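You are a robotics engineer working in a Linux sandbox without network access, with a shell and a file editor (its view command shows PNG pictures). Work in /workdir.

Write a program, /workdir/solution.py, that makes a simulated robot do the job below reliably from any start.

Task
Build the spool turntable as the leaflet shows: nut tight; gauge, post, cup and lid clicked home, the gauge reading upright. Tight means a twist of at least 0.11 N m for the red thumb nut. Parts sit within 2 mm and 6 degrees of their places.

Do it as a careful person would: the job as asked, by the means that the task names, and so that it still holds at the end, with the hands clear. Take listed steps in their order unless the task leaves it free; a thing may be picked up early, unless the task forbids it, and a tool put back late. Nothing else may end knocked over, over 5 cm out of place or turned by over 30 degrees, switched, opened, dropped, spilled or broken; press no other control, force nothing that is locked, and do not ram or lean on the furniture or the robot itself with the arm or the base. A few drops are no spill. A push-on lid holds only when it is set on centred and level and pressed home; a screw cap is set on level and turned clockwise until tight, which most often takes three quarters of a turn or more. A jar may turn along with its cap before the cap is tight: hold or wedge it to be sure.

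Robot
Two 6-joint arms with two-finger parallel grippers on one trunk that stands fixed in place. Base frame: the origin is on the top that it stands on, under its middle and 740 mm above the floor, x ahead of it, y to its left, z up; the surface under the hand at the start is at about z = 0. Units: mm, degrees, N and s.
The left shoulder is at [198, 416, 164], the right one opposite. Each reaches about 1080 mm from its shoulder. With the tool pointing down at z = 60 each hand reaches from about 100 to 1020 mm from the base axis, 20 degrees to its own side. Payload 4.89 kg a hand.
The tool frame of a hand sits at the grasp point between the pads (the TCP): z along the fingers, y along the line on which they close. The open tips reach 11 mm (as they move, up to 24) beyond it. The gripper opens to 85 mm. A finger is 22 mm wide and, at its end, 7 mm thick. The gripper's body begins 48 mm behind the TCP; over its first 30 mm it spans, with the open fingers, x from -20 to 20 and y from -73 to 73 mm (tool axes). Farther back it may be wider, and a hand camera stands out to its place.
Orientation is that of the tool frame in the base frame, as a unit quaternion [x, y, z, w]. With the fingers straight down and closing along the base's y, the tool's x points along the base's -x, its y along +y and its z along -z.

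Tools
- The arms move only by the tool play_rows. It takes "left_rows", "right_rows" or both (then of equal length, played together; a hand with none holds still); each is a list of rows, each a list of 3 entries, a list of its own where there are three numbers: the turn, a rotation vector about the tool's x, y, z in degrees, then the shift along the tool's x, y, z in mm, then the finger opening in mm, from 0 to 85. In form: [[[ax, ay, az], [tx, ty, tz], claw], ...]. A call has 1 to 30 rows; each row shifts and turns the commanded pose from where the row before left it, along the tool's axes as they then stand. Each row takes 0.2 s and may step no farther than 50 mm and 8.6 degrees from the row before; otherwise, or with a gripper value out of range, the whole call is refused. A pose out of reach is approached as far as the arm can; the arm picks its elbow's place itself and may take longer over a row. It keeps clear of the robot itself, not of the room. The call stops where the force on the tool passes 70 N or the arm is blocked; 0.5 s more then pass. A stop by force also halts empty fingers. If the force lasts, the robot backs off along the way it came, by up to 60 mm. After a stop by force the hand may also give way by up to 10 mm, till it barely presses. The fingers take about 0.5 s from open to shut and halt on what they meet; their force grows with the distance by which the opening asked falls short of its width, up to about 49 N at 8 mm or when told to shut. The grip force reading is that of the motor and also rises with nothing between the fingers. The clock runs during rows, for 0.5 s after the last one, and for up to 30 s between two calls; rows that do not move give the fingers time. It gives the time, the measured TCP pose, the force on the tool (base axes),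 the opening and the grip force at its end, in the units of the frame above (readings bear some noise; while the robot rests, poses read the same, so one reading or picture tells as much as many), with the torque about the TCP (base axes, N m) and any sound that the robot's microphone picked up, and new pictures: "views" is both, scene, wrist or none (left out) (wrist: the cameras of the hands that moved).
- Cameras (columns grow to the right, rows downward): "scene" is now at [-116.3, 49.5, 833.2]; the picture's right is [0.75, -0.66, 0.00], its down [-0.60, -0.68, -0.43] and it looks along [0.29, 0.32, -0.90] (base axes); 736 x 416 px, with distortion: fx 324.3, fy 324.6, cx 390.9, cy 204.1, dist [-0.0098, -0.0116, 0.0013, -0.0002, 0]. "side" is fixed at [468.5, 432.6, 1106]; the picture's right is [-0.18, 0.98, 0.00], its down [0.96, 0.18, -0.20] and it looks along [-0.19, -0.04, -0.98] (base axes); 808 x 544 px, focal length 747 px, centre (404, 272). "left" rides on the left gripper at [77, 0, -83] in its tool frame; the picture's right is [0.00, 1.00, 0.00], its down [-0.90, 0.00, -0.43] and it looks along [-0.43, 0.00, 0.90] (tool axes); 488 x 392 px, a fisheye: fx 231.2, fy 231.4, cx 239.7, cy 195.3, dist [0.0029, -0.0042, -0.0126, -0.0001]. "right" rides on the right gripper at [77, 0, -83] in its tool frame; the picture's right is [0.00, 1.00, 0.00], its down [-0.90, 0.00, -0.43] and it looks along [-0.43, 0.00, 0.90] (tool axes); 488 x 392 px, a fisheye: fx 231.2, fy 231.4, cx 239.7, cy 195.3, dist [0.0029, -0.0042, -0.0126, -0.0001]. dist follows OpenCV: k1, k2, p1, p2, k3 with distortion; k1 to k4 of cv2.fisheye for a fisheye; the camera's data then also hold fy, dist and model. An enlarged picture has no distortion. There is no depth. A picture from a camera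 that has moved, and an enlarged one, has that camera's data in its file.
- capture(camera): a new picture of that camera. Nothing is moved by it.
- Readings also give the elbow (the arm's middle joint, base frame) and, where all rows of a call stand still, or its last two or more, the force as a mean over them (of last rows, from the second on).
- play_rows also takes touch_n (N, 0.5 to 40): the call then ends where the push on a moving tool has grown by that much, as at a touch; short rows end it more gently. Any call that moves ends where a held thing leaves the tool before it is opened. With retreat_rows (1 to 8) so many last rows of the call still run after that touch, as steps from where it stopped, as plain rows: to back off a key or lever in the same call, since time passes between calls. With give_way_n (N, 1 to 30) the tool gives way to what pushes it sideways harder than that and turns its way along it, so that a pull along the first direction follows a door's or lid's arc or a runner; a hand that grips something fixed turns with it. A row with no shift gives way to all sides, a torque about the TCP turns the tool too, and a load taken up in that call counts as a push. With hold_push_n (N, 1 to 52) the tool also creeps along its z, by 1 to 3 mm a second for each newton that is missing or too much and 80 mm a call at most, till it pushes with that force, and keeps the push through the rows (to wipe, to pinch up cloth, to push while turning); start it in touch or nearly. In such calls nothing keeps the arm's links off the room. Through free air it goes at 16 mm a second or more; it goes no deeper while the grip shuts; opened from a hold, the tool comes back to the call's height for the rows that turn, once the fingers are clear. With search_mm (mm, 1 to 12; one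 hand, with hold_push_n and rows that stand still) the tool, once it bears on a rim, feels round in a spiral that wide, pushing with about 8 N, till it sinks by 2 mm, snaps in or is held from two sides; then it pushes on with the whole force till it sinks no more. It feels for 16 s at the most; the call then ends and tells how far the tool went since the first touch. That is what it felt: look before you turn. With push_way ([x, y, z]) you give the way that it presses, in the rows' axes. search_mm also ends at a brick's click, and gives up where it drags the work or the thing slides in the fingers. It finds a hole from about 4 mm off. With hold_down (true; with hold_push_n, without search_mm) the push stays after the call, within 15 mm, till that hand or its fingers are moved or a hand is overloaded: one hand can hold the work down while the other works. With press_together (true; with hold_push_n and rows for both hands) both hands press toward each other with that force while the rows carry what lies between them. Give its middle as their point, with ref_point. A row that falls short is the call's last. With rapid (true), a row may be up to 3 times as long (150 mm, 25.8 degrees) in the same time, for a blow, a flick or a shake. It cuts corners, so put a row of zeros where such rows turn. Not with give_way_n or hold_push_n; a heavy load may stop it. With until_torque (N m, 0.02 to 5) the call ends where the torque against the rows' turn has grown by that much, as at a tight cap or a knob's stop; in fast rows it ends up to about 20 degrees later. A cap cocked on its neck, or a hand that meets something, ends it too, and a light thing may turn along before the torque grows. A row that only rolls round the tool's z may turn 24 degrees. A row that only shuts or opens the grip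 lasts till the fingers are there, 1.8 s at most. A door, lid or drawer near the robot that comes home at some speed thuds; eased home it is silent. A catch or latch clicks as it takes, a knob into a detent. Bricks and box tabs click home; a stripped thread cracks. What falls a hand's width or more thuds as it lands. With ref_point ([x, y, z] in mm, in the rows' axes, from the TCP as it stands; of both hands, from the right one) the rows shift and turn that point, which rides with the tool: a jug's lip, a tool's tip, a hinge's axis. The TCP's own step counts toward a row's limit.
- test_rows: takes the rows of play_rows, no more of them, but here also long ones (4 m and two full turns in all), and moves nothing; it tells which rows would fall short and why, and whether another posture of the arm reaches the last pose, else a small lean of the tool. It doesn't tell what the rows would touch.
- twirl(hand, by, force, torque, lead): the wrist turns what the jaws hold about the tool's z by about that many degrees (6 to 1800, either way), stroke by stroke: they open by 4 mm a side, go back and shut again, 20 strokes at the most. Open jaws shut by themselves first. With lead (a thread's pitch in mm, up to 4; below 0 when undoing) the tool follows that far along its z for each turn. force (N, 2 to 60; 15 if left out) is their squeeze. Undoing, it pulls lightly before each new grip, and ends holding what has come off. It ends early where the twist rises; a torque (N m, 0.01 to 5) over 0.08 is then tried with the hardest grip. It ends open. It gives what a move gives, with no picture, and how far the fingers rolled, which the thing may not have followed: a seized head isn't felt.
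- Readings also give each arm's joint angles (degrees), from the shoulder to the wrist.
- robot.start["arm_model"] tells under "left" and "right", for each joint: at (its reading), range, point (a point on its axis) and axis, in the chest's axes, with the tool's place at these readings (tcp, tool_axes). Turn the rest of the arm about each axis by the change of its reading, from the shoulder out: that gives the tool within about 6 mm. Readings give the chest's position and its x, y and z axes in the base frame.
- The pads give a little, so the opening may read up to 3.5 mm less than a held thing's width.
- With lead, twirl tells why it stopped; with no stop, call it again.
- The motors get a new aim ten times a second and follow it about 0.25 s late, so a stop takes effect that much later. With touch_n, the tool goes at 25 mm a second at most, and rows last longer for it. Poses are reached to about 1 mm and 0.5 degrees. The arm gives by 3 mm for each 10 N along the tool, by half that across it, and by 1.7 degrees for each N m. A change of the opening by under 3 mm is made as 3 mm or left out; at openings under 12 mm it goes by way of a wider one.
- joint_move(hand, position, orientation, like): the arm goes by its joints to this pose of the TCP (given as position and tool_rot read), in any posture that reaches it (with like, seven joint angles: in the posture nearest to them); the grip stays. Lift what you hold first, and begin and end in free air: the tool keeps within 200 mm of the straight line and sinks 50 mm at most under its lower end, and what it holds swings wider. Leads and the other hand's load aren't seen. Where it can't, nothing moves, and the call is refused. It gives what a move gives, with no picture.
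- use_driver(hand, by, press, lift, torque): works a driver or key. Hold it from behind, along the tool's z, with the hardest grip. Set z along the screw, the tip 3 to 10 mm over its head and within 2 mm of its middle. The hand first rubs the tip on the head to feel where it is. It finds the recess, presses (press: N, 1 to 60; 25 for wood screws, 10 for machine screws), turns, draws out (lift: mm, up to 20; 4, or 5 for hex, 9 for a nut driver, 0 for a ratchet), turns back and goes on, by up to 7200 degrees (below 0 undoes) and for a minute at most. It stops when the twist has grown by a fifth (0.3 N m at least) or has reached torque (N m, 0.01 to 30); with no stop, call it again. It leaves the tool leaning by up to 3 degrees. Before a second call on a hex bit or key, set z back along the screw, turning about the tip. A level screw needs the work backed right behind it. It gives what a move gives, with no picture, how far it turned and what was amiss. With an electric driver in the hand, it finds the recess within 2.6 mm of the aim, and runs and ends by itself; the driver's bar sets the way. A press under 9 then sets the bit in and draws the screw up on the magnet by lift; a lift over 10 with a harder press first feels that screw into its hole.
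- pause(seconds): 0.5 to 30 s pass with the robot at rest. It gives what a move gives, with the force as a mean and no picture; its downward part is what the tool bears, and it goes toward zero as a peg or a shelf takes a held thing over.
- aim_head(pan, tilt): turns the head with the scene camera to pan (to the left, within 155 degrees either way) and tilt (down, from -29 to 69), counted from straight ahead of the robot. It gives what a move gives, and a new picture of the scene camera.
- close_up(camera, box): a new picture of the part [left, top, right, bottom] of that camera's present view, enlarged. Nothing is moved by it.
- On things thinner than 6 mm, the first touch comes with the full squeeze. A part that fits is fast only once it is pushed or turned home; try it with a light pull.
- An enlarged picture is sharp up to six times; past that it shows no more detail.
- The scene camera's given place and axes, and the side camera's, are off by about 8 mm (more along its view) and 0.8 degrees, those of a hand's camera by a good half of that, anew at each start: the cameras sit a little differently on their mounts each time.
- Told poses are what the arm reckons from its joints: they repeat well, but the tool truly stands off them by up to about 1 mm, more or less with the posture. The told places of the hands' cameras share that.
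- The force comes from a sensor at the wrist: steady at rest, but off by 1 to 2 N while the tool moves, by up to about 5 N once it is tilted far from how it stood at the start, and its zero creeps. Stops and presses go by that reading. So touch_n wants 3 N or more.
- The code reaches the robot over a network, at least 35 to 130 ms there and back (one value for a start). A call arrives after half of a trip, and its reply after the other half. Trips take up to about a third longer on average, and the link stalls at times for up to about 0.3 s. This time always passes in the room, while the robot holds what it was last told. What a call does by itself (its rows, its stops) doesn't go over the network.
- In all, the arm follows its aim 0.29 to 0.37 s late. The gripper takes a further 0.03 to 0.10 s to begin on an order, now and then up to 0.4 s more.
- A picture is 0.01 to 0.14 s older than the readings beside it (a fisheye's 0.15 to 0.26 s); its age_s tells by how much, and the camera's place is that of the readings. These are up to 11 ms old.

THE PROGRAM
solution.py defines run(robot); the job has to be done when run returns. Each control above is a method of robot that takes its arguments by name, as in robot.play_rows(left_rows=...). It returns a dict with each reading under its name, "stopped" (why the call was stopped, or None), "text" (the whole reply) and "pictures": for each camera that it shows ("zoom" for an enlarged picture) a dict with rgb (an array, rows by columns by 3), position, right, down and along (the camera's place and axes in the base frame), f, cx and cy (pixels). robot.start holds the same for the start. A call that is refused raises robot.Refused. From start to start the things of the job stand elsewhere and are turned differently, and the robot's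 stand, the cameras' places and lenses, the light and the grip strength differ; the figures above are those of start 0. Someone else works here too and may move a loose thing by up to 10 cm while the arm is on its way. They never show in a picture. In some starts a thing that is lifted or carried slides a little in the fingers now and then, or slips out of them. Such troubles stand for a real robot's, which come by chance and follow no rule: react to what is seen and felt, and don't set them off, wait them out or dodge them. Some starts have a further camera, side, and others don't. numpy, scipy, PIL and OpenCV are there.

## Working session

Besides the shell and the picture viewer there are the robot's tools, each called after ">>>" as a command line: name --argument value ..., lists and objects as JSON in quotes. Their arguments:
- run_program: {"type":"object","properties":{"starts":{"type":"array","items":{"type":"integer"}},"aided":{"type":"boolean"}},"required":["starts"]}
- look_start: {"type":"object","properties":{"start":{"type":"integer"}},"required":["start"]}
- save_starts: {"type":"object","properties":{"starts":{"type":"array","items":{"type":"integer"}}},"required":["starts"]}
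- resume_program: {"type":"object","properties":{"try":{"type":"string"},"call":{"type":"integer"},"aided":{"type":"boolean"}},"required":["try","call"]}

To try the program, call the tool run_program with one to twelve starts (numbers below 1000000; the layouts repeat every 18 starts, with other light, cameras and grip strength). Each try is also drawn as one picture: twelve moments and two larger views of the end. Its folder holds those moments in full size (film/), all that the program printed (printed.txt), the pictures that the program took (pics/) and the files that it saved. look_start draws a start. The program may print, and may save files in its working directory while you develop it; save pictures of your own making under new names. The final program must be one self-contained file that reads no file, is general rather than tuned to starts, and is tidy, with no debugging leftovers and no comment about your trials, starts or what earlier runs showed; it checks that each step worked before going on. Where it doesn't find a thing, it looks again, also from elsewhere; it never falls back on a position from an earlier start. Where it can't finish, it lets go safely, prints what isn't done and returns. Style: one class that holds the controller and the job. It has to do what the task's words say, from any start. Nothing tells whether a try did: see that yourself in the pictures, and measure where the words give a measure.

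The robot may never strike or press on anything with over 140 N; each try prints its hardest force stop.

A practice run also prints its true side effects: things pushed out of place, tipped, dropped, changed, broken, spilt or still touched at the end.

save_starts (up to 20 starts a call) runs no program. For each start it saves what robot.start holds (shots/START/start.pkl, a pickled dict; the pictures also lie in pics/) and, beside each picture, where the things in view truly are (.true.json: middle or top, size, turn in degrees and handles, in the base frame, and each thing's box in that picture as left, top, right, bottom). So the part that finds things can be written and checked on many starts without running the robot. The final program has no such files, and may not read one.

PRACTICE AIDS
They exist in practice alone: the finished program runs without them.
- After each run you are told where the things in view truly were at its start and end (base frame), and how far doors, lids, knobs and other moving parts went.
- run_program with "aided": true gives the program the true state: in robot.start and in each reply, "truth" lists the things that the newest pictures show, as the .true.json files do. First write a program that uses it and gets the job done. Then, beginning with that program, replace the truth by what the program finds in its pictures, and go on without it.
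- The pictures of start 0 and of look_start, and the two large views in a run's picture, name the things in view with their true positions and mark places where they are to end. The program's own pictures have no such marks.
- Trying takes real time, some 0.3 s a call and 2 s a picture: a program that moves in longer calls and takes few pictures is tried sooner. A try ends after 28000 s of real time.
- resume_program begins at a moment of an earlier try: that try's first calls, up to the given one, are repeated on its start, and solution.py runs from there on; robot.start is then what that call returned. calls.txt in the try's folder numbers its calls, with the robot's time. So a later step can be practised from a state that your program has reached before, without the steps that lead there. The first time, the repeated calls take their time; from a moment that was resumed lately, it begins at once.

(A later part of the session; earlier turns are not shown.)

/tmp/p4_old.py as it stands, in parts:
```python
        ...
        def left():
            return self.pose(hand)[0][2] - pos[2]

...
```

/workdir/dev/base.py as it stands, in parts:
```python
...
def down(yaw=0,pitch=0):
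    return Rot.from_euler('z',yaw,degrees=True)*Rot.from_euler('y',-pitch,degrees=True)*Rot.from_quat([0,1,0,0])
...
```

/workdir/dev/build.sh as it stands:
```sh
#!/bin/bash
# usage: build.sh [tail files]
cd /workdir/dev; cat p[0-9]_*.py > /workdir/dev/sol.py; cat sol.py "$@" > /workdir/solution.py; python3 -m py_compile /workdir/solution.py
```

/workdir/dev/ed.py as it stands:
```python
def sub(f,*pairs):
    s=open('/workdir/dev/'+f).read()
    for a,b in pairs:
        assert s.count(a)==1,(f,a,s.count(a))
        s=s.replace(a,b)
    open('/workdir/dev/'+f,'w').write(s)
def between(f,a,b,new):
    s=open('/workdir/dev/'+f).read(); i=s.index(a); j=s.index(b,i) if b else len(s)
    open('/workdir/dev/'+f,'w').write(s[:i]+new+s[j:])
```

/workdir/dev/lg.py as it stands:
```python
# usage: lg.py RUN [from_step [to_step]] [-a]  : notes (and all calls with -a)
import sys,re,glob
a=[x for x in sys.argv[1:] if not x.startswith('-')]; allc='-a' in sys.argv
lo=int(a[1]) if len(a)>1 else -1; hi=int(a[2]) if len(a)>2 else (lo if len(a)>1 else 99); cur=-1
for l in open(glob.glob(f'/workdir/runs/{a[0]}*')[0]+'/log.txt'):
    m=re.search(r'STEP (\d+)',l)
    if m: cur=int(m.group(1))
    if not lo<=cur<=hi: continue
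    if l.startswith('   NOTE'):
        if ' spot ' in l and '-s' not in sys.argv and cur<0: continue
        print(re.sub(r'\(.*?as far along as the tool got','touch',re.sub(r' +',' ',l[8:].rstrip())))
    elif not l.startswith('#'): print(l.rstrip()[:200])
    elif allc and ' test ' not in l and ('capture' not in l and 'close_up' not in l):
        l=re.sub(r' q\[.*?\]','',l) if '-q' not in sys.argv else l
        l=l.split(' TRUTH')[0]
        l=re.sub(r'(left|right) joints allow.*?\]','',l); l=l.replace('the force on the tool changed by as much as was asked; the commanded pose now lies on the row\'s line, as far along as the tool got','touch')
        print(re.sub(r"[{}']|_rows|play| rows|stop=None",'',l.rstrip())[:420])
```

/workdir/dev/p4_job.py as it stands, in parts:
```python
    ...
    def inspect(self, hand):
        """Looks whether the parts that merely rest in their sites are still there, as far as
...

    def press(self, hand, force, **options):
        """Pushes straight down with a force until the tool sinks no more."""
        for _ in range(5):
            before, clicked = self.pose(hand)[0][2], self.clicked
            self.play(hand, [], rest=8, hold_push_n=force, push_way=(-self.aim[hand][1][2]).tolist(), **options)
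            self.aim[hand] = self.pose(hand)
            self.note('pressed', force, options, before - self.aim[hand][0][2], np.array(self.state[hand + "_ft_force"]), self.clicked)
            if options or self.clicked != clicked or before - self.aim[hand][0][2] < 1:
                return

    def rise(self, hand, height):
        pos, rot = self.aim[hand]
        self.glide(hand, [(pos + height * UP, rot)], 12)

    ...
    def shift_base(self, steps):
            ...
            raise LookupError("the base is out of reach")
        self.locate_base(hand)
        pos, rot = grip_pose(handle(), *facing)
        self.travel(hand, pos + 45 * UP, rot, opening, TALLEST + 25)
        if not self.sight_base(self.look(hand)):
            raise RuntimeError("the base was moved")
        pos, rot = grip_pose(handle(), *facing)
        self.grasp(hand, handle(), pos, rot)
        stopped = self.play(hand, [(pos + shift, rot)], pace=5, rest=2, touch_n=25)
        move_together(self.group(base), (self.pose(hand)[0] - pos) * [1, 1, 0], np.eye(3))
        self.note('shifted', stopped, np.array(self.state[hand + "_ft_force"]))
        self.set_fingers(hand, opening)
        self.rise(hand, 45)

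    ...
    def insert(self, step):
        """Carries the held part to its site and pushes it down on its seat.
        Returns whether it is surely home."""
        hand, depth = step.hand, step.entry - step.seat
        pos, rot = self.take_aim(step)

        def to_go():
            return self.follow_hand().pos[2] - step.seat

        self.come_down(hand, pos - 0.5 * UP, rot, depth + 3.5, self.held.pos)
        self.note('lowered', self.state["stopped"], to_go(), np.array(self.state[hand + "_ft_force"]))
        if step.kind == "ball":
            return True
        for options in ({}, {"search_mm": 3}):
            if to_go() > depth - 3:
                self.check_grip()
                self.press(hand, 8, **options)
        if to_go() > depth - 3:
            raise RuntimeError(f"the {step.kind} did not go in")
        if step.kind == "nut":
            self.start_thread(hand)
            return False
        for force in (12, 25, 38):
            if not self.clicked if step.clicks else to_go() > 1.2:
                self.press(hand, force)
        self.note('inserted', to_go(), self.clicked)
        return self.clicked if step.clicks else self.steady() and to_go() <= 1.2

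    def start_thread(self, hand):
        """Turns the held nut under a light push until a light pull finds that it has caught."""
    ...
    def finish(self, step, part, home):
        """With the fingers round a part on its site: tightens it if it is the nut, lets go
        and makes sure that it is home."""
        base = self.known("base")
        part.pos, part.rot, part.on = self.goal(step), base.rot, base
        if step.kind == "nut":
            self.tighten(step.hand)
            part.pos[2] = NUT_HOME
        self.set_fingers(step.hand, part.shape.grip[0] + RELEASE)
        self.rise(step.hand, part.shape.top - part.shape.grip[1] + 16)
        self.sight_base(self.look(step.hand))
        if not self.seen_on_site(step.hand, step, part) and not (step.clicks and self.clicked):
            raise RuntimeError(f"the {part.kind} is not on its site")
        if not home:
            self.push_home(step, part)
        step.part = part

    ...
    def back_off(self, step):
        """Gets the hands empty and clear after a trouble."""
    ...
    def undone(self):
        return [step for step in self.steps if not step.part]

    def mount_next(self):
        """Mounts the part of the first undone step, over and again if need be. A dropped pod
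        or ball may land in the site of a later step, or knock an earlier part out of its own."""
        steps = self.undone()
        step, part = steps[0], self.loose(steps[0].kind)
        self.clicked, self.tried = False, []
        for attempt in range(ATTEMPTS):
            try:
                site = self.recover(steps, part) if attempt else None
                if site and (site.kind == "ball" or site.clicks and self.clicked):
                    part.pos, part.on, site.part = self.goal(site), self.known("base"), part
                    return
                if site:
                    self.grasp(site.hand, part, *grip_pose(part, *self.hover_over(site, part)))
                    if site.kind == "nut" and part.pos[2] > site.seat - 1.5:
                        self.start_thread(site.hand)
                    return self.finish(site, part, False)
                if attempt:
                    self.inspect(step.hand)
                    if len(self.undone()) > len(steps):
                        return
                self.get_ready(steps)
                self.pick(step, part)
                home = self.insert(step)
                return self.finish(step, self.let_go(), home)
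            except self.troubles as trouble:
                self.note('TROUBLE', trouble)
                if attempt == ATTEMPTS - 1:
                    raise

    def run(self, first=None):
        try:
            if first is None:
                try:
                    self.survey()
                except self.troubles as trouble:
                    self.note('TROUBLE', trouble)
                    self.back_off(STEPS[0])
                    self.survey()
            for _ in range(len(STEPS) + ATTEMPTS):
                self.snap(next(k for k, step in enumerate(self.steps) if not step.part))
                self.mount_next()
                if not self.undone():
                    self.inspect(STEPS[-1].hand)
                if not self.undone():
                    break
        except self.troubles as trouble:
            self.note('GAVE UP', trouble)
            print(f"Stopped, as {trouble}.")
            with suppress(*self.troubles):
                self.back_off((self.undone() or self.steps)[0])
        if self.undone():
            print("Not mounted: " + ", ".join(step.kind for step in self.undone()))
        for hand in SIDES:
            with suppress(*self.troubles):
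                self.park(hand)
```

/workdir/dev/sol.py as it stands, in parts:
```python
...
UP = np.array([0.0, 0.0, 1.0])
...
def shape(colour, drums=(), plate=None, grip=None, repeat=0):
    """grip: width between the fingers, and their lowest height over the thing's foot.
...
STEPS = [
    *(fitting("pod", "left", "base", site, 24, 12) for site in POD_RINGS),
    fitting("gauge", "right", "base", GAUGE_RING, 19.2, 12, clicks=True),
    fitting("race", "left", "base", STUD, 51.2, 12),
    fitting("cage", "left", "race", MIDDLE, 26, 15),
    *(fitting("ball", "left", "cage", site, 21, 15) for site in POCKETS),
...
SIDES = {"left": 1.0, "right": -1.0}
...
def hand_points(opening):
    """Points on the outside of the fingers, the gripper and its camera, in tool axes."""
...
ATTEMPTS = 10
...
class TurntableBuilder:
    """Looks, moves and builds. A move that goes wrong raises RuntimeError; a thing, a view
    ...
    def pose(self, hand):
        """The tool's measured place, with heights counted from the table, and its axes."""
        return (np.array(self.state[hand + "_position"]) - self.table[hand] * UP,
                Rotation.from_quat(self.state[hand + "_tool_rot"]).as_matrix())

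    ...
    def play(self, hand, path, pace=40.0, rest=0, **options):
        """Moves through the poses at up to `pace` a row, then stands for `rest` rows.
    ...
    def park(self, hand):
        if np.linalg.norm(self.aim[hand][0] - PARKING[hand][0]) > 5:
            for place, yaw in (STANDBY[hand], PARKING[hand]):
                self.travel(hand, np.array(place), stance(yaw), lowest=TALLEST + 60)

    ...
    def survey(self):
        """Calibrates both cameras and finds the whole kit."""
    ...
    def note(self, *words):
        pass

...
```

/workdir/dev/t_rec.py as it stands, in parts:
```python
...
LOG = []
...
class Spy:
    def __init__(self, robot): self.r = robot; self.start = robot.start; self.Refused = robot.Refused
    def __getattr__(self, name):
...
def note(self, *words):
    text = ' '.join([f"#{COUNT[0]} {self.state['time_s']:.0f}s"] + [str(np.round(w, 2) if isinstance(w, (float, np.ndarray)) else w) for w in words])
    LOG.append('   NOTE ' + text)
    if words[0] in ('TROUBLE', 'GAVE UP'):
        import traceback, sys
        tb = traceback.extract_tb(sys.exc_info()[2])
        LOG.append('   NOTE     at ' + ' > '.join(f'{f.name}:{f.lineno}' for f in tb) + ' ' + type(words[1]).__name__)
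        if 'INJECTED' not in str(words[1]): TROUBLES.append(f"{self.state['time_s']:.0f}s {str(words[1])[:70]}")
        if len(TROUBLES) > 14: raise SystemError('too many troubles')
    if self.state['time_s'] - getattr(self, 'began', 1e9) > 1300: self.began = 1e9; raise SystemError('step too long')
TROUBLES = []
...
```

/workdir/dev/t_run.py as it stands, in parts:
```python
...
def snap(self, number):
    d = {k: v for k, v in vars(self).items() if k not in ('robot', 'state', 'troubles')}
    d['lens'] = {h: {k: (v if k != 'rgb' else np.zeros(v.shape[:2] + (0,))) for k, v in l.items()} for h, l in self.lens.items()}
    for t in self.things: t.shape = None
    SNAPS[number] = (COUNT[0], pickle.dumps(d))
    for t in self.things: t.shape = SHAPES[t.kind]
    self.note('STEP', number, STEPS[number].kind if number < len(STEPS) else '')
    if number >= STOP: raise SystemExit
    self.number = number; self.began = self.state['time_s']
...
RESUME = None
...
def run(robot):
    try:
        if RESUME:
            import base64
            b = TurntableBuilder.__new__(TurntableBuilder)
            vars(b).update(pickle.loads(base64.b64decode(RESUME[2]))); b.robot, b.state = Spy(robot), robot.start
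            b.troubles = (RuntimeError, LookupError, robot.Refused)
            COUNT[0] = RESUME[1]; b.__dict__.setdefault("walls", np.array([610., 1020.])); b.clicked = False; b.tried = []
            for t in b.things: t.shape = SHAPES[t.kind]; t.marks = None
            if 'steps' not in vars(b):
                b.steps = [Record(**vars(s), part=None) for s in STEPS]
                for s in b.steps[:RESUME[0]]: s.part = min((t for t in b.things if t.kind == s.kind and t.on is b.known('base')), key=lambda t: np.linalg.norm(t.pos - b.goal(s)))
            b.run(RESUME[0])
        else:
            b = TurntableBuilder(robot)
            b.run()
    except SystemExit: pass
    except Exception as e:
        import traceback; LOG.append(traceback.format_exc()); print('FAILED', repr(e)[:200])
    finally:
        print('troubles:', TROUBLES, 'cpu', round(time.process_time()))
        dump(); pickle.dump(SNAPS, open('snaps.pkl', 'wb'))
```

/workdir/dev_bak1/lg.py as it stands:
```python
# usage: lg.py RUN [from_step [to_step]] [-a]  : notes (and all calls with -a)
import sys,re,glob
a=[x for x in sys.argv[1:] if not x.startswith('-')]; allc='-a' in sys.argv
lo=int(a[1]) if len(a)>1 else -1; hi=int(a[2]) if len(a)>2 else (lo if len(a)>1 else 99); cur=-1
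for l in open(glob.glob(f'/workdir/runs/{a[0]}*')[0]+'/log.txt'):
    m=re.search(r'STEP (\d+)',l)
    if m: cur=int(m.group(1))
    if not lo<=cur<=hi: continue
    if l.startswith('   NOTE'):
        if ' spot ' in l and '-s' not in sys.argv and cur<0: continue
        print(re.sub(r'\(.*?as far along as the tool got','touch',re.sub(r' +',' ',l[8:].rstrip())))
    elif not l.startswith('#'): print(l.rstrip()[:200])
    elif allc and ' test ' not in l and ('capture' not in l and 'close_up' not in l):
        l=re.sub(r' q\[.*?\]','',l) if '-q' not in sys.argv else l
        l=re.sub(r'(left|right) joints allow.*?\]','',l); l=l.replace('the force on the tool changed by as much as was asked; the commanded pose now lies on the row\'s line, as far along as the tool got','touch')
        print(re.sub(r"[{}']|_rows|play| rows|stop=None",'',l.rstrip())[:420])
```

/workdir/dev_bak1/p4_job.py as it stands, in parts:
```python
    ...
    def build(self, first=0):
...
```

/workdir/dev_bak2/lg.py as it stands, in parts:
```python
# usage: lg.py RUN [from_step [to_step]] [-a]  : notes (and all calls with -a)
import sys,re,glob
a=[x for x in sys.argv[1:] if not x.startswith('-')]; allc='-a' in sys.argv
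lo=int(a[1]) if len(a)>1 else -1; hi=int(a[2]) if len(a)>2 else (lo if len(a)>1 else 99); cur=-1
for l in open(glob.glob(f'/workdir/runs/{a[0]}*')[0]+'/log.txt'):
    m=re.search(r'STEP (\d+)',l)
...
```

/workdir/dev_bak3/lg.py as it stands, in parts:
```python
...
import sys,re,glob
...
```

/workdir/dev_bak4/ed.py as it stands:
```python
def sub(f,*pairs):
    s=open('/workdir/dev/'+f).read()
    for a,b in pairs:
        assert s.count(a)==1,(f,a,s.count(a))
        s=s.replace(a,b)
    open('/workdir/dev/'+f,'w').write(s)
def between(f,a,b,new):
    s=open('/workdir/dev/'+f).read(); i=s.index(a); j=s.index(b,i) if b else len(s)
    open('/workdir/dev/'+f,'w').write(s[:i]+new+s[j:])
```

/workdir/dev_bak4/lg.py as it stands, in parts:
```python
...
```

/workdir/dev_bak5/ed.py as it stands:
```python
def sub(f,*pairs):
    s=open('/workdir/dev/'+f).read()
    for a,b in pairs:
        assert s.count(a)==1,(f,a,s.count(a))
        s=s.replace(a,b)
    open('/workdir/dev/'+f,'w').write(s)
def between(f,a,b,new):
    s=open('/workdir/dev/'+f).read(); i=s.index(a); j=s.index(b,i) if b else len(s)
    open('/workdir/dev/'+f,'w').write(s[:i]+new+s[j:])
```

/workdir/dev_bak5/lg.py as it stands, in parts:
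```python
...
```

View /tmp/a.png

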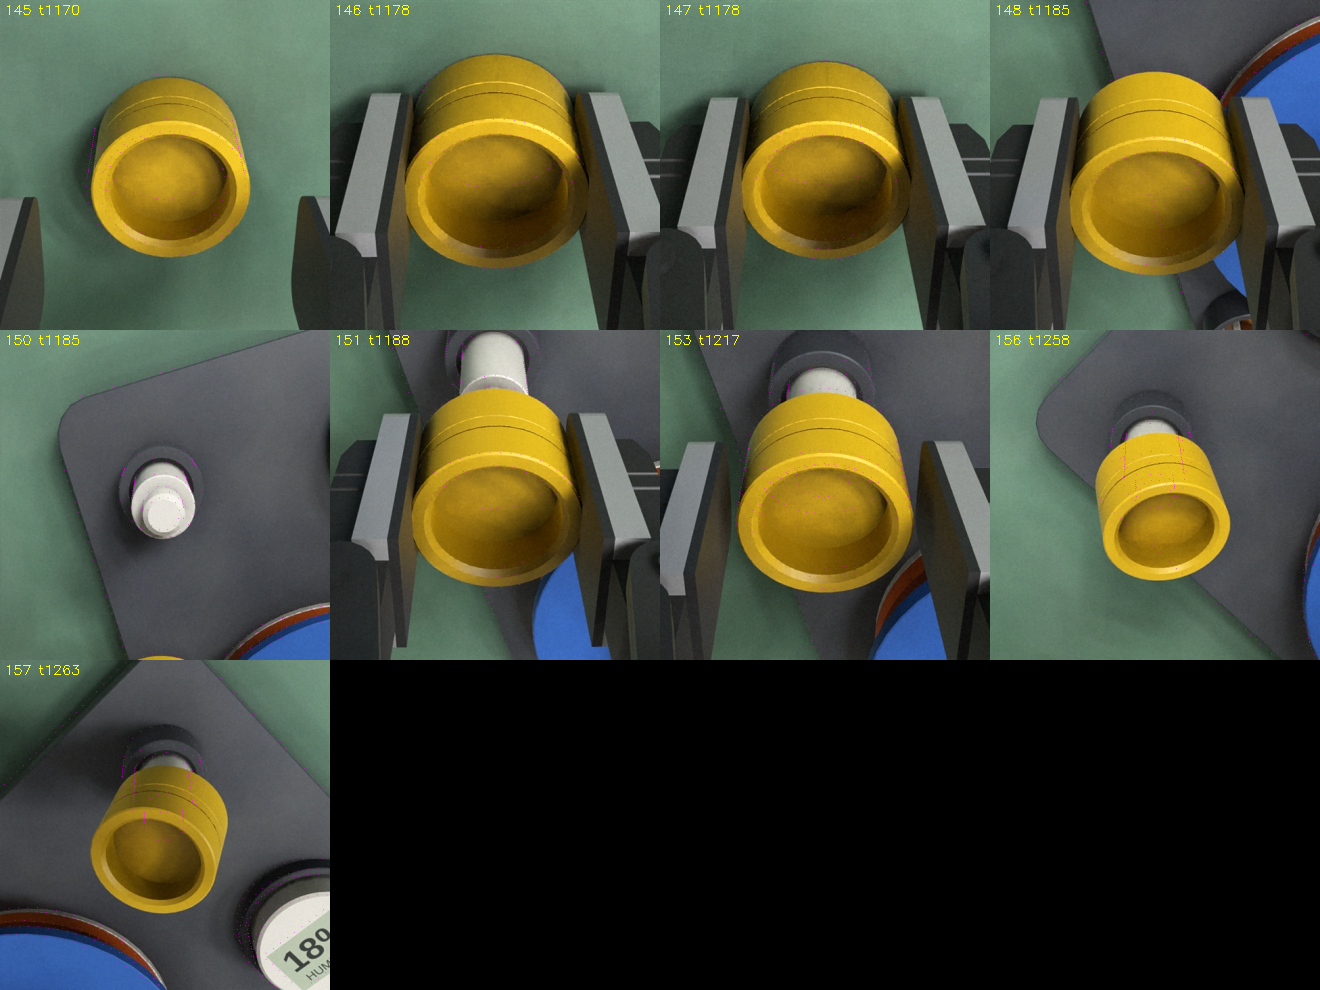

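```bash
cd /workdir/dev && python3 lg.py 040_start134 14 14 -a | sed -n '/#570/,/#593/p' | grep -v "^#[0-9]* [0-9]*s" | cut -c1-330; python3 lg.py 040_start134 14 14 -a | sed -n '/#669/,/#675/p' | grep -v "^#[0-9]* [0-9]*s" | cut -c1-330; echo; for r in ../runs/03[4-9]_* ../runs/040_*; do n=$(basename $r); echo -n "$n: "; python3 lg.py $n | grep "pressed\|STEP" | awk '/STEP/{k=$5; next} /True/{if(!(k in d)){d[k]=1; printf "%s@%s(%s) ", k, $4, $6}}' ; echo; done
```

```text
#570 1192.0  right: 4, claw 0.0 -> [314.9, 324.0, 84.6] F[-0.5, -0.9, 0.1] T[0.14, -0.11, 0.03] w29.7 g45.4 
#571 1194.0  right: 7, claw 0.0, touch_n: 5 -> [314.7, 323.3, 74.8] F[-0.2, -0.8, 0.8] T[0.18, -0.07, 0.03] w29.7 g45.1 stop=stopped in row 7 (right hand): touch  | stopped in row 7 (right hand): touch
#572 1196.3  right: 8, claw 0.0, hold_push_n: 12, push_way: [0.016835875210573406, 0.010973311538673024, 0.9997980494778779] -> [314.8, 323.8, 74.6] F[-2.3, -3.9, 12.1] T[0.1, -0.06, 0.03] w29.7 g45.2 
#573 1198.7  right: 8, claw 0.0, hold_push_n: 25, push_way: [0.018675424520992356, 0.007422181565516448, 0.9997980494778779] -> [314.9, 323.9, 74.5] F[-3.6, -8.8, 26.2] T[0.0, 0.06, 0.03] w29.7 g45.5 
#574 1201.1  right: 8, claw 0.0, hold_push_n: 38, push_way: [0.01953082433155213, 0.010117318910488718, 0.9997580641130098] -> [315.7, 325.1, 65.4] F[-3.1, -3.7, 30.0] T[0.11, -0.1, 0.03] w29.7 g44.7 
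#575 1203.5  right: 8, claw 0.0, hold_push_n: 38, push_way: [0.0293888909992023, 0.008468798794055848, 0.9995321768371557] -> [316.1, 325.1, 60.4] F[-2.4, -4.6, 36.5] T[0.08, -0.08, 0.04] w29.7 g43.9 
#576 1205.8  right: 8, claw 0.0, hold_push_n: 38, push_way: [0.031163254229020335, 0.009388160242460836, 0.9994702166813774] -> [316.0, 325.5, 48.7] F[-0.1, -1.0, 28.3] T[0.12, -0.08, 0.05] w30.0 g43.3 
#577 1208.2  right: 8, claw 0.0, hold_push_n: 38, push_way: [0.031163254229020335, 0.009388160242460836, 0.9994702166813774] -> [315.9, 325.6, 44.6] F[-0.9, -3.8, 38.0] T[0.12, -0.08, 0.06] w30.3 g44.2 
#578 1210.5  right: 8, claw 0.0, hold_push_n: 38, push_way: [0.03293744165079036, 0.010307444109703514, 0.9994042633156147] -> [315.9, 325.6, 44.6] F[-1.1, -3.2, 37.7] T[0.05, -0.09, 0.06] w30.3 g43.9 
#579 1213.0  right: 3, claw 37.0 -> [315.7, 325.1, 45.6] F[-0.7, -1.0, 0.1] T[0.16, -0.17, 0.05] w36.9 g0.0 
#580 1215.0  right: 6, claw 37.0 -> [314.4, 323.0, 57.8] F[-1.1, -0.7, -0.3] T[0.1, -0.19, 0.0] w36.9 g0.0 
#581 1216.7  right: 5, claw 37.0 -> [315.7, 326.0, 78.3] F[-0.8, -0.6, -0.3] T[0.11, -0.18, 0.0] w36.9 g0.0 
#584 1218.7  right: 3, claw 18.0 -> [315.7, 326.0, 78.3] F[-0.8, -0.8, 0.3] T[0.14, -0.17, 0.0] w30.0 g45.6 
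#585 1220.3  right: 4, claw 18.0 -> [316.0, 326.1, 78.3] F[-2.2, -2.9, 0.6] T[0.13, -0.09, 0.0] w30.0 g45.6 
#586 1222.7  right: 8, claw 18.0, touch_n: 5 -> [316.6, 327.8, 95.3] F[-0.5, -0.9, -0.4] T[0.15, -0.13, 0.01] w30.0 g45.8 
#587 1225.0  right: 8, claw 18.0, hold_push_n: 36, push_way: [0.031163254229020335, 0.009388160242460836, 0.9994702166813774] -> [318.3, 329.6, 81.0] F[-1.0, -1.5, 33.5] T[-0.19, -0.11, 0.02] w30.0 g45.7 
#588 1227.4  right: 8, claw 18.0, hold_push_n: 36, push_way: [0.029259301463164994, 0.017408444734985023, 0.9994202516108011] -> [318.2, 329.4, 80.5] F[0.7, 0.0, 35.5] T[-0.23, -0.07, 0.03] w30.0 g45.7 
#589 1229.8  right: 8, claw 18.0, hold_push_n: 52, push_way: [0.03103344531414766, 0.018327404447314205, 0.9993503047070921] -> [318.8, 329.7, 60.1] F[-0.4, -7.9, 46.3] T[0.04, -0.05, 0.09] w29.1 g46.0 
#590 1232.2  right: 8, claw 18.0, hold_push_n: 52, push_way: [0.040952360947319674, 0.012269104083333083, 0.9990857686994811] -> [318.6, 329.4, 41.7] F[-1.5, -10.4, 50.9] T[-0.05, 0.06, 0.1] w30.0 g43.9 
#591 1234.5  right: 8, claw 18.0, hold_push_n: 52, push_way: [0.03645674571724685, 0.012226871733779208, 0.999260431168629] -> [318.6, 329.5, 41.6] F[-1.9, -11.3, 50.8] T[0.04, 0.02, 0.08] w30.0 g44.1 
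#592 1236.3  right: 5, claw 18.0 -> [318.5, 329.4, 41.6] F[3.8, 0.5, 12.7] T[0.4, -0.06, 0.06] w30.0 g44.0 
 at mount_next:1951 > finish:1828 > push_home:1810 > rise:1623 > glide:768 RuntimeError
#593 1238.3  right: 3, claw 37.0 -> [318.6, 329.4, 41.6] F[-0.2, -1.3, 0.1] T[0.19, -0.07, 0.04] w36.9 g0.1 
#669 1400.2  right: 8, claw 0.0, hold_push_n: 8, push_way: [-0.0015841362357162715, -0.004182359682932733, 0.9999899991399264], search_mm: 3 -> [315.1, 323.7, 79.0] F[-1.8, -0.8, 1.0] T[0.14, -0.25, 0.03] w29.7 g46.3 stop=stopped in row 8 (right hand): it sank and bears again, or is held from two sides; the commanded pose is now
#670 1402.6  right: 8, claw 0.0, hold_push_n: 12, push_way: [0.0030465879914823558, 0.005543069812473807, 0.9999799961392547] -> [315.1, 323.9, 78.8] F[-2.9, -3.3, 11.9] T[0.03, -0.17, 0.03] w29.7 g45.9 
#671 1405.0  right: 8, claw 0.0, hold_push_n: 25, push_way: [0.0030465879914823558, 0.005543069812473807, 0.9999799961392547] -> [315.2, 324.2, 78.6] F[-4.6, -7.7, 24.3] T[0.0, -0.12, 0.03] w29.7 g46.3 
#672 1407.3  right: 8, claw 0.0, hold_push_n: 38, push_way: [0.004514839760195396, 0.006901283638756809, 0.9999659936748234] -> [315.2, 326.0, 66.2] F[-3.0, -3.2, 31.2] T[0.09, -0.16, 0.03] w29.7 g45.8 
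#673 1409.7  right: 8, claw 0.0, hold_push_n: 38, push_way: [0.014571763183345183, 0.010755301391468367, 0.9998359801535984] -> [315.2, 326.1, 60.9] F[-5.8, -2.1, 30.1] T[0.06, -0.09, 0.01] w29.7 g45.9   | heard: snap
#674 1412.1  right: 3, claw 37.0 -> [315.1, 326.1, 60.9] F[-1.4, -0.9, 0.3] T[0.14, -0.23, 0.03] w37.5 g0.1 
#675 1414.1  right: 6, claw 37.0 -> [315.3, 323.9, 78.5] F[-1.2, -1.0, -0.3] T[0.14, -0.18, 0.0] w37.5 g0.0 

034_start110: gauge@38(1.1) post@25(1.1) cup@38(10.9) lid@38(6.1) 
034_start112: gauge@25(1.0) 
034_start120: gauge@38(0.8) post@25(1.2) cup@38(7.6) lid@25(1.0) 
034_start122: gauge@38(0.9) post@38(4.1) cup@38(2.5) lid@38(4.6) 
034_start125: gauge@25(0.9) post@25(1.0) cup@25(1.2) lid@25(0.9) 
035_start0: gauge@25(1.2) post@38(6.1) cup@38(12.1) lid@12(1.1) 
035_start1: gauge@38(0.9) 
035_start3: gauge@38(1.1) post@25(1.1) cup@38(12.9) lid@25(0.9) 
035_start4: gauge@25(1.0) post@25(1.2) cup@38(8.0) lid@25(1.2) 
035_start7: gauge@38(1.3) post@25(0.8) cup@25(1.1) 
035_start9: gauge@38(1.2) post@25(1.1) cup@38(8.1) lid@25(1.3) 
036_start0: gauge@25(1.1) post@38(5.6) cup@38(5.4) lid@12(1.0) 
036_start10: gauge@25(1.1) post@38(5.3) cup@38(8.0) lid@25(1.4) 
036_start11: gauge@38(1.3) post@38(3.5) cup@25(0.9) lid@25(1.5) 
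036_start13: 
036_start16: gauge@38(0.9) 
036_start7: gauge@38(1.1) 
037_start109: gauge@38(1.2) post@12(13.5) cup@38(8.9) lid@12(1.2) 
037_start113: gauge@25(1.0) post@38(6.0) cup@38(12.5) lid@25(1.2) 
037_start114: gauge@38(1.1) post@38(4.8) cup@38(12.0) lid@25(1.4) 
037_start13: gauge@25(0.7) post@38(6.3) cup@38(12.9) lid@25(1.4) 
037_start16: gauge@38(0.7) post@25(0.9) cup@38(11.8) lid@25(1.0) 
037_start7: gauge@38(0.9) post@25(1.0) cup@25(1.1) lid@25(1.2) 
038_start109: gauge@38(0.9) post@38(18.4) cup@38(7.0) lid@12(1.5) 
038_start115: 
038_start116: 
038_start117: gauge@38(1.0) 
038_start118: gauge@38(1.3) 
038_start13: gauge@25(0.9) post@38(6.6) cup@38(14.2) lid@25(1.0) 
039_start115: gauge@25(1.2) post@12(1.2) cup@52(33.7) lid@38(6.8) 
039_start116: gauge@38(1.2) post@25(1.0) cup@25(1.2) lid@25(1.5) 
039_start117: gauge@38(1.2) post@25(1.0) cup@25(1.3) lid@25(1.0) 
039_start118: gauge@38(1.0) post@25(0.7) cup@38(14.0) lid@25(1.3) 
039_start119: gauge@25(1.2) post@38(3.6) cup@25(1.1) lid@12(1.0) 
039_start121: gauge@38(1.2) post@25(1.0) cup@25(1.4) lid@25(1.2) 
040_start129: gauge@38(1.3) post@25(0.9) cup@25(1.2) lid@25(1.2) 
040_start130: gauge@38(1.1) post@25(1.1) cup@38(11.5) lid@25(1.3) 
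040_start131: gauge@38(1.2) post@12(1.3) cup@25(1.3) lid@25(1.0) 
040_start132: gauge@38(1.1) post@38(6.5) cup@25(1.2) lid@25(1.2) 
040_start133: gauge@38(0.7) post@25(1.1) cup@38(13.2) lid@25(1.2) 
040_start134: gauge@38(1.1) post@25(1.1) cup@38(5.3) lid@25(1.4) 
040_start135: gauge@38(0.8) post@38(5.2) cup@38(10.8) lid@25(1.4) 
040_start136: gauge@25(1.1) post@25(1.0) cup@38(1.2) lid@25(1.0) 
```

```bash
cd /workdir/dev && for r in ../runs/02[5-9]_* ../runs/03[0-9]_* ../runs/040_*; do n=$(basename $r); [ -f $r/log.txt ] && python3 lg.py $n | awk -v n=$n '/STEP/{k=$5} /pressed (36|52)/{s=s" "$4":"$6} /pushed/{ if (k=="gauge"||k=="post"||k=="cup"||k=="lid") print n,k,s,$0; s=""}' | cut -c1-150; done; grep -h "force on the tool passed\|over 70\|passes 70\|70 N" ../runs/03*/log.txt ../runs/040*/log.txt | cut -c1-250 | head
```

```text
025_start11 post  36:1.3 #507 1023s pushed [ 0.14 0.55 -0.29] True
026_start108 gauge  36:1.1 #173 322s pushed [-0.07 0.44 -0.34] True
026_start110 gauge  36:1.2 #175 315s pushed [ 0.46 0.38 -0.42] True
026_start111 gauge  36:1.4 #171 305s pushed [-0.69 -0.21 -0.22] True
026_start113 gauge  36:1.3 #177 317s pushed [-0.01 -0.12 -0.58] True
026_start114 gauge  36:1.4 #176 319s pushed [-0.47 -0.14 0.08] True
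026_start115 cup  36:1.4 #522 1002s pushed [ 0.37 0.19 -0.68] True
026_start116 gauge  36:1.1 #177 326s pushed [-0.14 -0.22 -0.25] True
026_start117 gauge  36:1.2 #193 355s pushed [ 0.36 2.16 -0.58] True
026_start118 gauge  36:1.4 #190 349s pushed [-0. 0.05 -0.28] True
029_start122 gauge  36:1.1 #178 317s pushed [0.03 0.53 0.14] True
039_start115 cup  36:22.5 36:0.0 52:33.7 #882 1802s pushed [ 1.12 2.18 -56.01] True
040_start134 cup  36:14.3 36:0.5 52:20.4 52:18.4 52:0.1 #591 1234s pushed [ 2.08 2.68 -53.89] False
#820 1750.6 play_rows {'right_rows': '4 rows, claw 42.0'} -> [367.8, 350.7, 72.2] F[-2.0, -0.3, 7.7] T[-0.01, 0.25, -0.01] w43.2 g0.5 q[67.2, 53.8, 0.0, 84.9, 191.2, 119.7, -156.1] stop=stopped in row 3 (right hand): the force on the tool passed its 
   NOTE #820 1751s TROUBLE the right hand was stopped: stopped in row 3 (right hand): the force on the tool passed its limit at 86 N (the readings are from after the stop); the commanded pose is now the measured one
#457 866.9 play_rows {'left_rows': '3 rows, claw 0.0'} -> [407.2, 494.2, 51.9] F[-0.5, 0.9, 9.2] T[-0.3, 0.15, -0.07] w0.0 g34.8 q[-30.6, -4.0, 0.0, 154.8, 170.2, 95.0, -166.2] stop=stopped in row 3 (left hand): the force on the tool passed its limit
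```

```bash
cd /workdir/dev && python3 - <<'EOF'
from ed import *
between('p4_job.py','    def press(self, hand, force, **options):','    def rise(self','''    def press(self, hand, force, bottom, **options):
        """Pushes straight down with a force until something clicks or the tool sinks no more.
        If it gets below the height `bottom`, the fingers are merely sliding."""
        for _ in range(5):
            before, clicked = self.pose(hand)[0][2], self.clicked
            self.play(hand, [], rest=8 if force < 30 else 5, hold_push_n=force,
                      push_way=(-self.aim[hand][1][2]).tolist(), **options)
            self.aim[hand] = self.pose(hand)
            height = self.aim[hand][0][2]
            self.note('pressed', force, options, before - height, np.array(self.state[hand + "_ft_force"]), self.clicked)
            if options or self.clicked != clicked or before - height < 1 or height < bottom - 2:
                return

''')
sub('p4_job.py',("self.press(hand, 8, **options)","self.press(hand, 8, pos[2], **options)"),
("""            if not self.clicked if step.clicks else to_go() > 1.2:
                self.press(hand, force)
""","""            if (not self.clicked and to_go() > -2) if step.clicks else to_go() > 1.2:
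                self.press(hand, force, pos[2])
"""),
("""            self.press(hand, force)
            home = self.clicked if step.clicks else self.pose(hand)[0][2] - pos[2] < 1.5
            if home:
                break
""","""            self.press(hand, force, pos[2])
            to_go = self.pose(hand)[0][2] - pos[2]
            home = self.clicked if step.clicks else to_go < 1.5
            if home or to_go < -3:
                break
"""),
("""        self.rise(step.hand, part.shape.top - part.shape.grip[1] + 16)
""","""        pos, rot = self.aim[step.hand]
        tips = pos[2] + (hand_points(part.shape.grip[0]) @ rot[2]).min()
        self.rise(step.hand, part.pos[2] + part.shape.top + 16 - tips)
"""))
EOF
sed -n '/def push_home/,/def put_down/p' p4_job.py
```

```text
    def push_home(self, step, part):
        """Presses on a part's top with the fingertips, as hard as need be, and makes sure
        that it has clicked or is down on its seat."""
        hand, rot = step.hand, self.aim[step.hand][1]
        opening = min(85, max(0, 2 * max(part.shape.drums, key=lambda d: d.top).radius - 12))
        self.set_fingers(hand, opening)
        point = np.array([11 * np.clip(pitch_of(rot) / 5, -1, 1), 0, tip_length(opening)])
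        pos = part.pos + part.shape.top * UP - rot @ point
        self.glide(hand, [(np.array([*pos[:2], self.aim[hand][0][2]]), rot)], 12)
        self.play(hand, [(pos, rot)], pace=3, rest=2, touch_n=5)
        for force in (36, 52) if step.clicks else (10,) if step.kind in ("nut", "felt") else (10, 36):
            self.press(hand, force, pos[2])
            to_go = self.pose(hand)[0][2] - pos[2]
            home = self.clicked if step.clicks else to_go < 1.5
            if home or to_go < -3:
                break
        self.note('pushed', self.pose(hand)[0] - pos, self.clicked)
        self.rise(hand, 20)
        if not home:
            raise RuntimeError(f"the {part.kind} is not down on its seat")

    def finish(self, step, part, home):
        """With the fingers round a part on its site: tightens it if it is the nut, lets go
        and makes sure that it is home."""
        base = self.known("base")
        part.pos, part.rot, part.on = self.goal(step), base.rot, base
        if step.kind == "nut":
            self.tighten(step.hand)
            part.pos[2] = NUT_HOME
        self.set_fingers(step.hand, part.shape.grip[0] + RELEASE)
        pos, rot = self.aim[step.hand]
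        tips = pos[2] + (hand_points(part.shape.grip[0]) @ rot[2]).min()
        self.rise(step.hand, part.pos[2] + part.shape.top + 16 - tips)
        self.sight_base(self.look(step.hand))
        if not self.seen_on_site(step.hand, step, part) and not (step.clicks and self.clicked):
            raise RuntimeError(f"the {part.kind} is not on its site")
        if not home:
            self.push_home(step, part)
        step.part = part

    # ----------------------------------------------------------------------- recovering

    def put_down(self, step):
```

```bash
cd /workdir/dev && python3 - <<'EOF'
from ed import *
sub('p4_job.py',("""            self.play(hand, [], rest=8 if force < 30 else 5, hold_push_n=force,
                      push_way=(-self.aim[hand][1][2]).tolist(), **options)
""","""            down = -self.aim[hand][1][2]
            self.play(hand, [], rest=8, hold_push_n=force, push_way=down.tolist(), **options)
"""))
EOF
./build.sh t_rec.py t_run.py; python3 lg.py 040_start133 15 15 | grep -v stranger | cut -c1-150 | tail -22; for r in ../runs/03[4-9]_* ../runs/040_*; do n=$(basename $r); python3 lg.py $n 15 15 | grep "lowered\|inserted\|pushed" | cut -d' ' -f3- | cut -c1-60 | tr '\n' ';'; echo; done | grep . | cut -c1-200
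```

```text
#569 1169s plan felt (30, 0) 4.32
#572 1174s sight felt 0.71 True [-0.16 1.22 0. ] -0.0
#576 1180s grip felt 19.6 2.9 [ 0. -0.7 0.6] [ 0.31 -0.29 0.5 ]
#577 1180s sight felt 0.46 True [-0.14 0.41 0. ] -0.0
#578 1180s marks 341 0.73
#581 1188s in hand 0.95 0.95 [ 0.07 0. -0.13] 0.05 19.6
#582 1188s base 0.64 [-0.14 -0.36 0. ] [283.07 420.11 0. ] -91.63
#583 1188s support 0.8 [-0.23 0.08 -0. ] [322.57 339.87 50. ] -91.63
#586 1191s in hand 0.95 0.94 [ 0.03 -0. 0.05] -0.18 19.6
#589 1196s lowered stopped in row 5 touch 3.5 [-0.7 -0.3 -0.5]
#590 1197s TROUBLE the felt slipped out of the fingers
 at mount_next:1950 > insert:1764 > press:1615 > play:747 RuntimeError
#596 1205s base 0.65 [1.15 0.7 0.1 ] [281.98 420.91 0. ] -91.54
#599 1210s outlook right -40
#605 1218s made out felt 0.75 [322.63 340.03 63.32] [-0. 0. 1.] [(0.75, 0), (0.62, 10), (0.5, 20), (0.49, 120), (0.49, 30)]
#605 1218s plan felt (60, 0) 4.05
#611 1235s grip felt 20.3 2.2 [-0.2 -0.4 -0.2] [-0.72 -0.22 0.48]
#614 1238s base 0.72 [ 0.09 -1.06 0. ] [282.86 420.3 0. ] -91.61
#615 1238s placed 0.7 True [-0.33 0.26 -0.26] 0.0
#619 1246s pressed 10 {} 3.4 [-1.4 -2.3 8.7] False
#620 1248s pressed 10 {} 0.3 [-1.6 -2.6 10.6] False
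#620 1248s pushed [ 0.12 0.8 -3.67] False
lowered None -0.4 [-1.1 -0.6 2.8];inserted -0.4 False;
lowered None -0.4 [-0.4 -0.9 3. ];inserted -0.4 False;
lowered None 0.0 [ 0.2 -0.5 3. ];inserted 0.0 False;
lowered None -0.2 [ 0.4 -0.7 2.1];inserted -0.2 False;
lowered None -0.1 [-1.2 0.6 -1.2];inserted -0.1 False;
lowered None -0.3 [-0.4 0.7 2.3];inserted -0.3 False;
lowered None -0.6 [-0.3 -0.1 2.4];inserted -0.6 False;
lowered None -0.2 [-0.2 0.2 2. ];inserted -0.2 False;
lowered None -0.4 [-0.2 0.1 0.8];inserted -0.4 False;
lowered None -0.1 [-0.5 -0.3 -1.9];inserted -0.1 False;
lowered None -0.2 [-1. 0.6 -0.1];inserted -0.2 False;
lowered stopped in row 6 touch 0.7 [-0.2 0.1 1.8];inserted 0.7 False;pushed [ 0.82 0.28 -3.54] False;
lowered None -0.3 [-0.5 -0.5 1.9];inserted -0.3 False;
lowered None -0.4 [1.8 0. 0.1];inserted -0.4 False;
lowered None -0.7 [ 0.2 -0.1 1.5];inserted -0.7 False;
lowered None 2.11 [2. 2.4 1.5];inserted -2.09 False;
lowered None -0.1 [-0.1 -0.6 3.8];inserted -0.1 False;
lowered None -0.2 [ 0.1 -0.1 3.1];inserted -0.2 False;
lowered None 0.1 [ 0. -0.7 -0.7];inserted 0.1 False;
lowered None -0.5 [0. 0.2 1.8];inserted -0.5 False;
lowered None -0.7 [1. 0.1 2.4];inserted -0.7 False;
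lowered None 0.3 [-1. 0.5 2.7];inserted 0.3 False;
lowered stopped in row 6 touch 2.8 [-1.2 0.7 0.4];lowered stopped in row 5 touch 2.8 [-0.8 -0.1 0.1];inserted -1.1 False;pushed [-0.26 0.41 -2.53] False;
lowered None -0.6 [-0.1 1.3 0. ];inserted -0.6 False;
lowered None -0.5 [-1.8 0.4 4.3];inserted -0.5 False;
lowered None -0.3 [-0.4 -0.3 1. ];inserted -0.3 False;
lowered None 0.1 [0.3 0.6 0.3];inserted 0.1 False;
lowered None 0.3 [ 1.4 0.8 -0.1];inserted 0.3 False;
lowered None -0.3 [-1.2 -0.2 2.8];inserted -0.3 False;
lowered None -0.2 [-0.3 0.8 1. ];inserted -0.2 False;
lowered stopped in row 5 touch 3.5 [-0.7 -0.3 -0.5];pushed [ 0.12 0.8 -3.67] False;
lowered None -0.29 [-0.7 -1. 0.3];inserted -0.29 False;
lowered None -0.0 [-0.5 0.4 2. ];inserted -0.0 False;
lowered None -0.3 [-0.4 0.3 0.6];inserted -0.3 False;
```

```bash
cd /workdir/dev && python3 - <<'EOF'
from ed import *
between('p4_job.py','    def run(self, first=None):','', '''    def build(self):
        """Mounts all the parts in order, and once more any that has left its site."""
        for _ in range(len(STEPS) + ATTEMPTS):
            self.snap(next(k for k, step in enumerate(self.steps) if not step.part))
            self.mount_next()
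            if not self.undone():
                self.inspect(STEPS[-1].hand)
            if not self.undone():
                return

    def run(self):
        """Does the whole job; failing that, leaves the hands empty and says what is left."""
        try:
            try:
                self.survey()
            except self.troubles as trouble:
                self.note('TROUBLE', trouble)
                self.back_off(STEPS[0])
                self.survey()
            self.build()
        except Exception as trouble:
            self.note('GAVE UP', trouble)
            print(f"Stopped: {trouble}.")
            with suppress(*self.troubles):
                self.back_off((self.undone() or self.steps)[0])
        if self.undone():
            print("Not mounted: " + ", ".join(step.kind for step in self.undone()) + ".")
        for hand in SIDES:
            with suppress(*self.troubles):
                self.park(hand)


def run(robot):
    TurntableBuilder(robot).run()
''')
sub('t_run.py',("            b.run(RESUME[0])\n","            b.survey = lambda: None\n            b.run()\n"),
("k not in ('robot', 'state', 'troubles')","k not in ('robot', 'state', 'troubles', 'survey')"))
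sub('t_rec.py',("raise SystemError('too many troubles')","raise SystemExit('too many troubles')"),("raise SystemError('step too long')","raise SystemExit('step too long')"),
("        LOG.append('   NOTE     at '","        if words[0] == 'GAVE UP': LOG.append(traceback.format_exc())\n        LOG.append('   NOTE     at '"))
sub('t_run.py',("    except SystemExit: pass\n","    except SystemExit as e: print('EXIT', e)\n"))
EOF
cat > final.py <<'EOF'
# writes the stripped program to the given path and lists unused names
import ast,glob,re,sys
s=''.join(open(f).read() for f in sorted(glob.glob('/workdir/dev/p[0-9]_*.py')))
L=s.split('\n'); drop=set()
for n in ast.walk(ast.parse(s)):
    if isinstance(n,ast.Expr) and isinstance(n.value,ast.Call) and isinstance(n.value.func,ast.Attribute) and n.value.func.attr in('note','snap'): drop|=set(range(n.lineno-1,n.end_lineno))
    if isinstance(n,ast.FunctionDef) and n.name=='note': drop|=set(range(n.lineno-2,n.end_lineno))
s='\n'.join(l for k,l in enumerate(L) if k not in drop)
s=s.replace('except self.troubles as trouble:','except self.troubles:')
s=re.sub(r'\n\n\n+(    [#d])',r'\n\n\1',s); s=re.sub(r'\n{4,}','\n\n\n',s).rstrip()+'\n'
s=s.replace('        stopped = self.play(hand, [(pos + shift, rot)], pace=5','        self.play(hand, [(pos + shift, rot)], pace=5')
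open(sys.argv[1],'w').write(s); t=ast.parse(s)
loads={n.id for n in ast.walk(t) if isinstance(n,ast.Name) and isinstance(n.ctx,ast.Load)}|{n.attr for n in ast.walk(t) if isinstance(n,ast.Attribute) and isinstance(n.ctx,ast.Load)}
for n in ast.walk(t):
    if isinstance(n,ast.FunctionDef):
        if n.name not in loads and n.name!='__init__': print('unused function',n.name)
        used={m.id for m in ast.walk(n) if isinstance(m,ast.Name) and isinstance(m.ctx,ast.Load)}
        for v in {m.id for m in ast.walk(n) if isinstance(m,ast.Name) and isinstance(m.ctx,ast.Store)}|{a.arg for a in n.args.args}:
            if v not in used and v not in('_','self'): print('unused local',n.name,v)
    if isinstance(n,(ast.Import,ast.ImportFrom)):
        for a in n.names:
            if (a.asname or a.name) not in loads: print('unused import',a.name)
for n in t.body:
    if isinstance(n,ast.Assign):
        for m in ast.walk(n.targets[0]):
            if isinstance(m,ast.Name) and m.id not in loads: print('unused constant',m.id)
print(s.count('\n'),'lines; over 110 wide:',[k+1 for k,l in enumerate(s.split('\n')) if len(l)>110])
EOF
python3 final.py /tmp/final.py; ./build.sh t_rec.py t_run.py t_drop.py; grep -n "#" /tmp/final.py | cut -c1-140
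```

```text
1960 lines; over 110 wide: [832, 843, 1121, 1471, 1627, 1750, 1825, 1894]
23:# --------------------------------------------------------------------------- the kit
123:# Colours as log(red / green), log(blue / green) and log(green), less those of the mat.
131:# --------------------------------------------------------------------------- the robot
316:# --------------------------------------------------------------------------- solids
479:# --------------------------------------------------------------------------- pictures
670:# --------------------------------------------------------------------------- the job
686:# How far a calibration's unknowns commonly stray: the camera's shift and turn on the hand,
687:# then the shift of the part that is looked at, whose height is that of the table.
712:    # ----------------------------------------------------------------------- moving
878:    # ----------------------------------------------------------------------- seeing
1169:    # ----------------------------------------------------------------------- finding a lost part
1352:    # ----------------------------------------------------------------------- planning
1488:    # ----------------------------------------------------------------------- checking
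1576:    # ----------------------------------------------------------------------- handling
1807:    # ----------------------------------------------------------------------- recovering
1887:    # ----------------------------------------------------------------------- building
```

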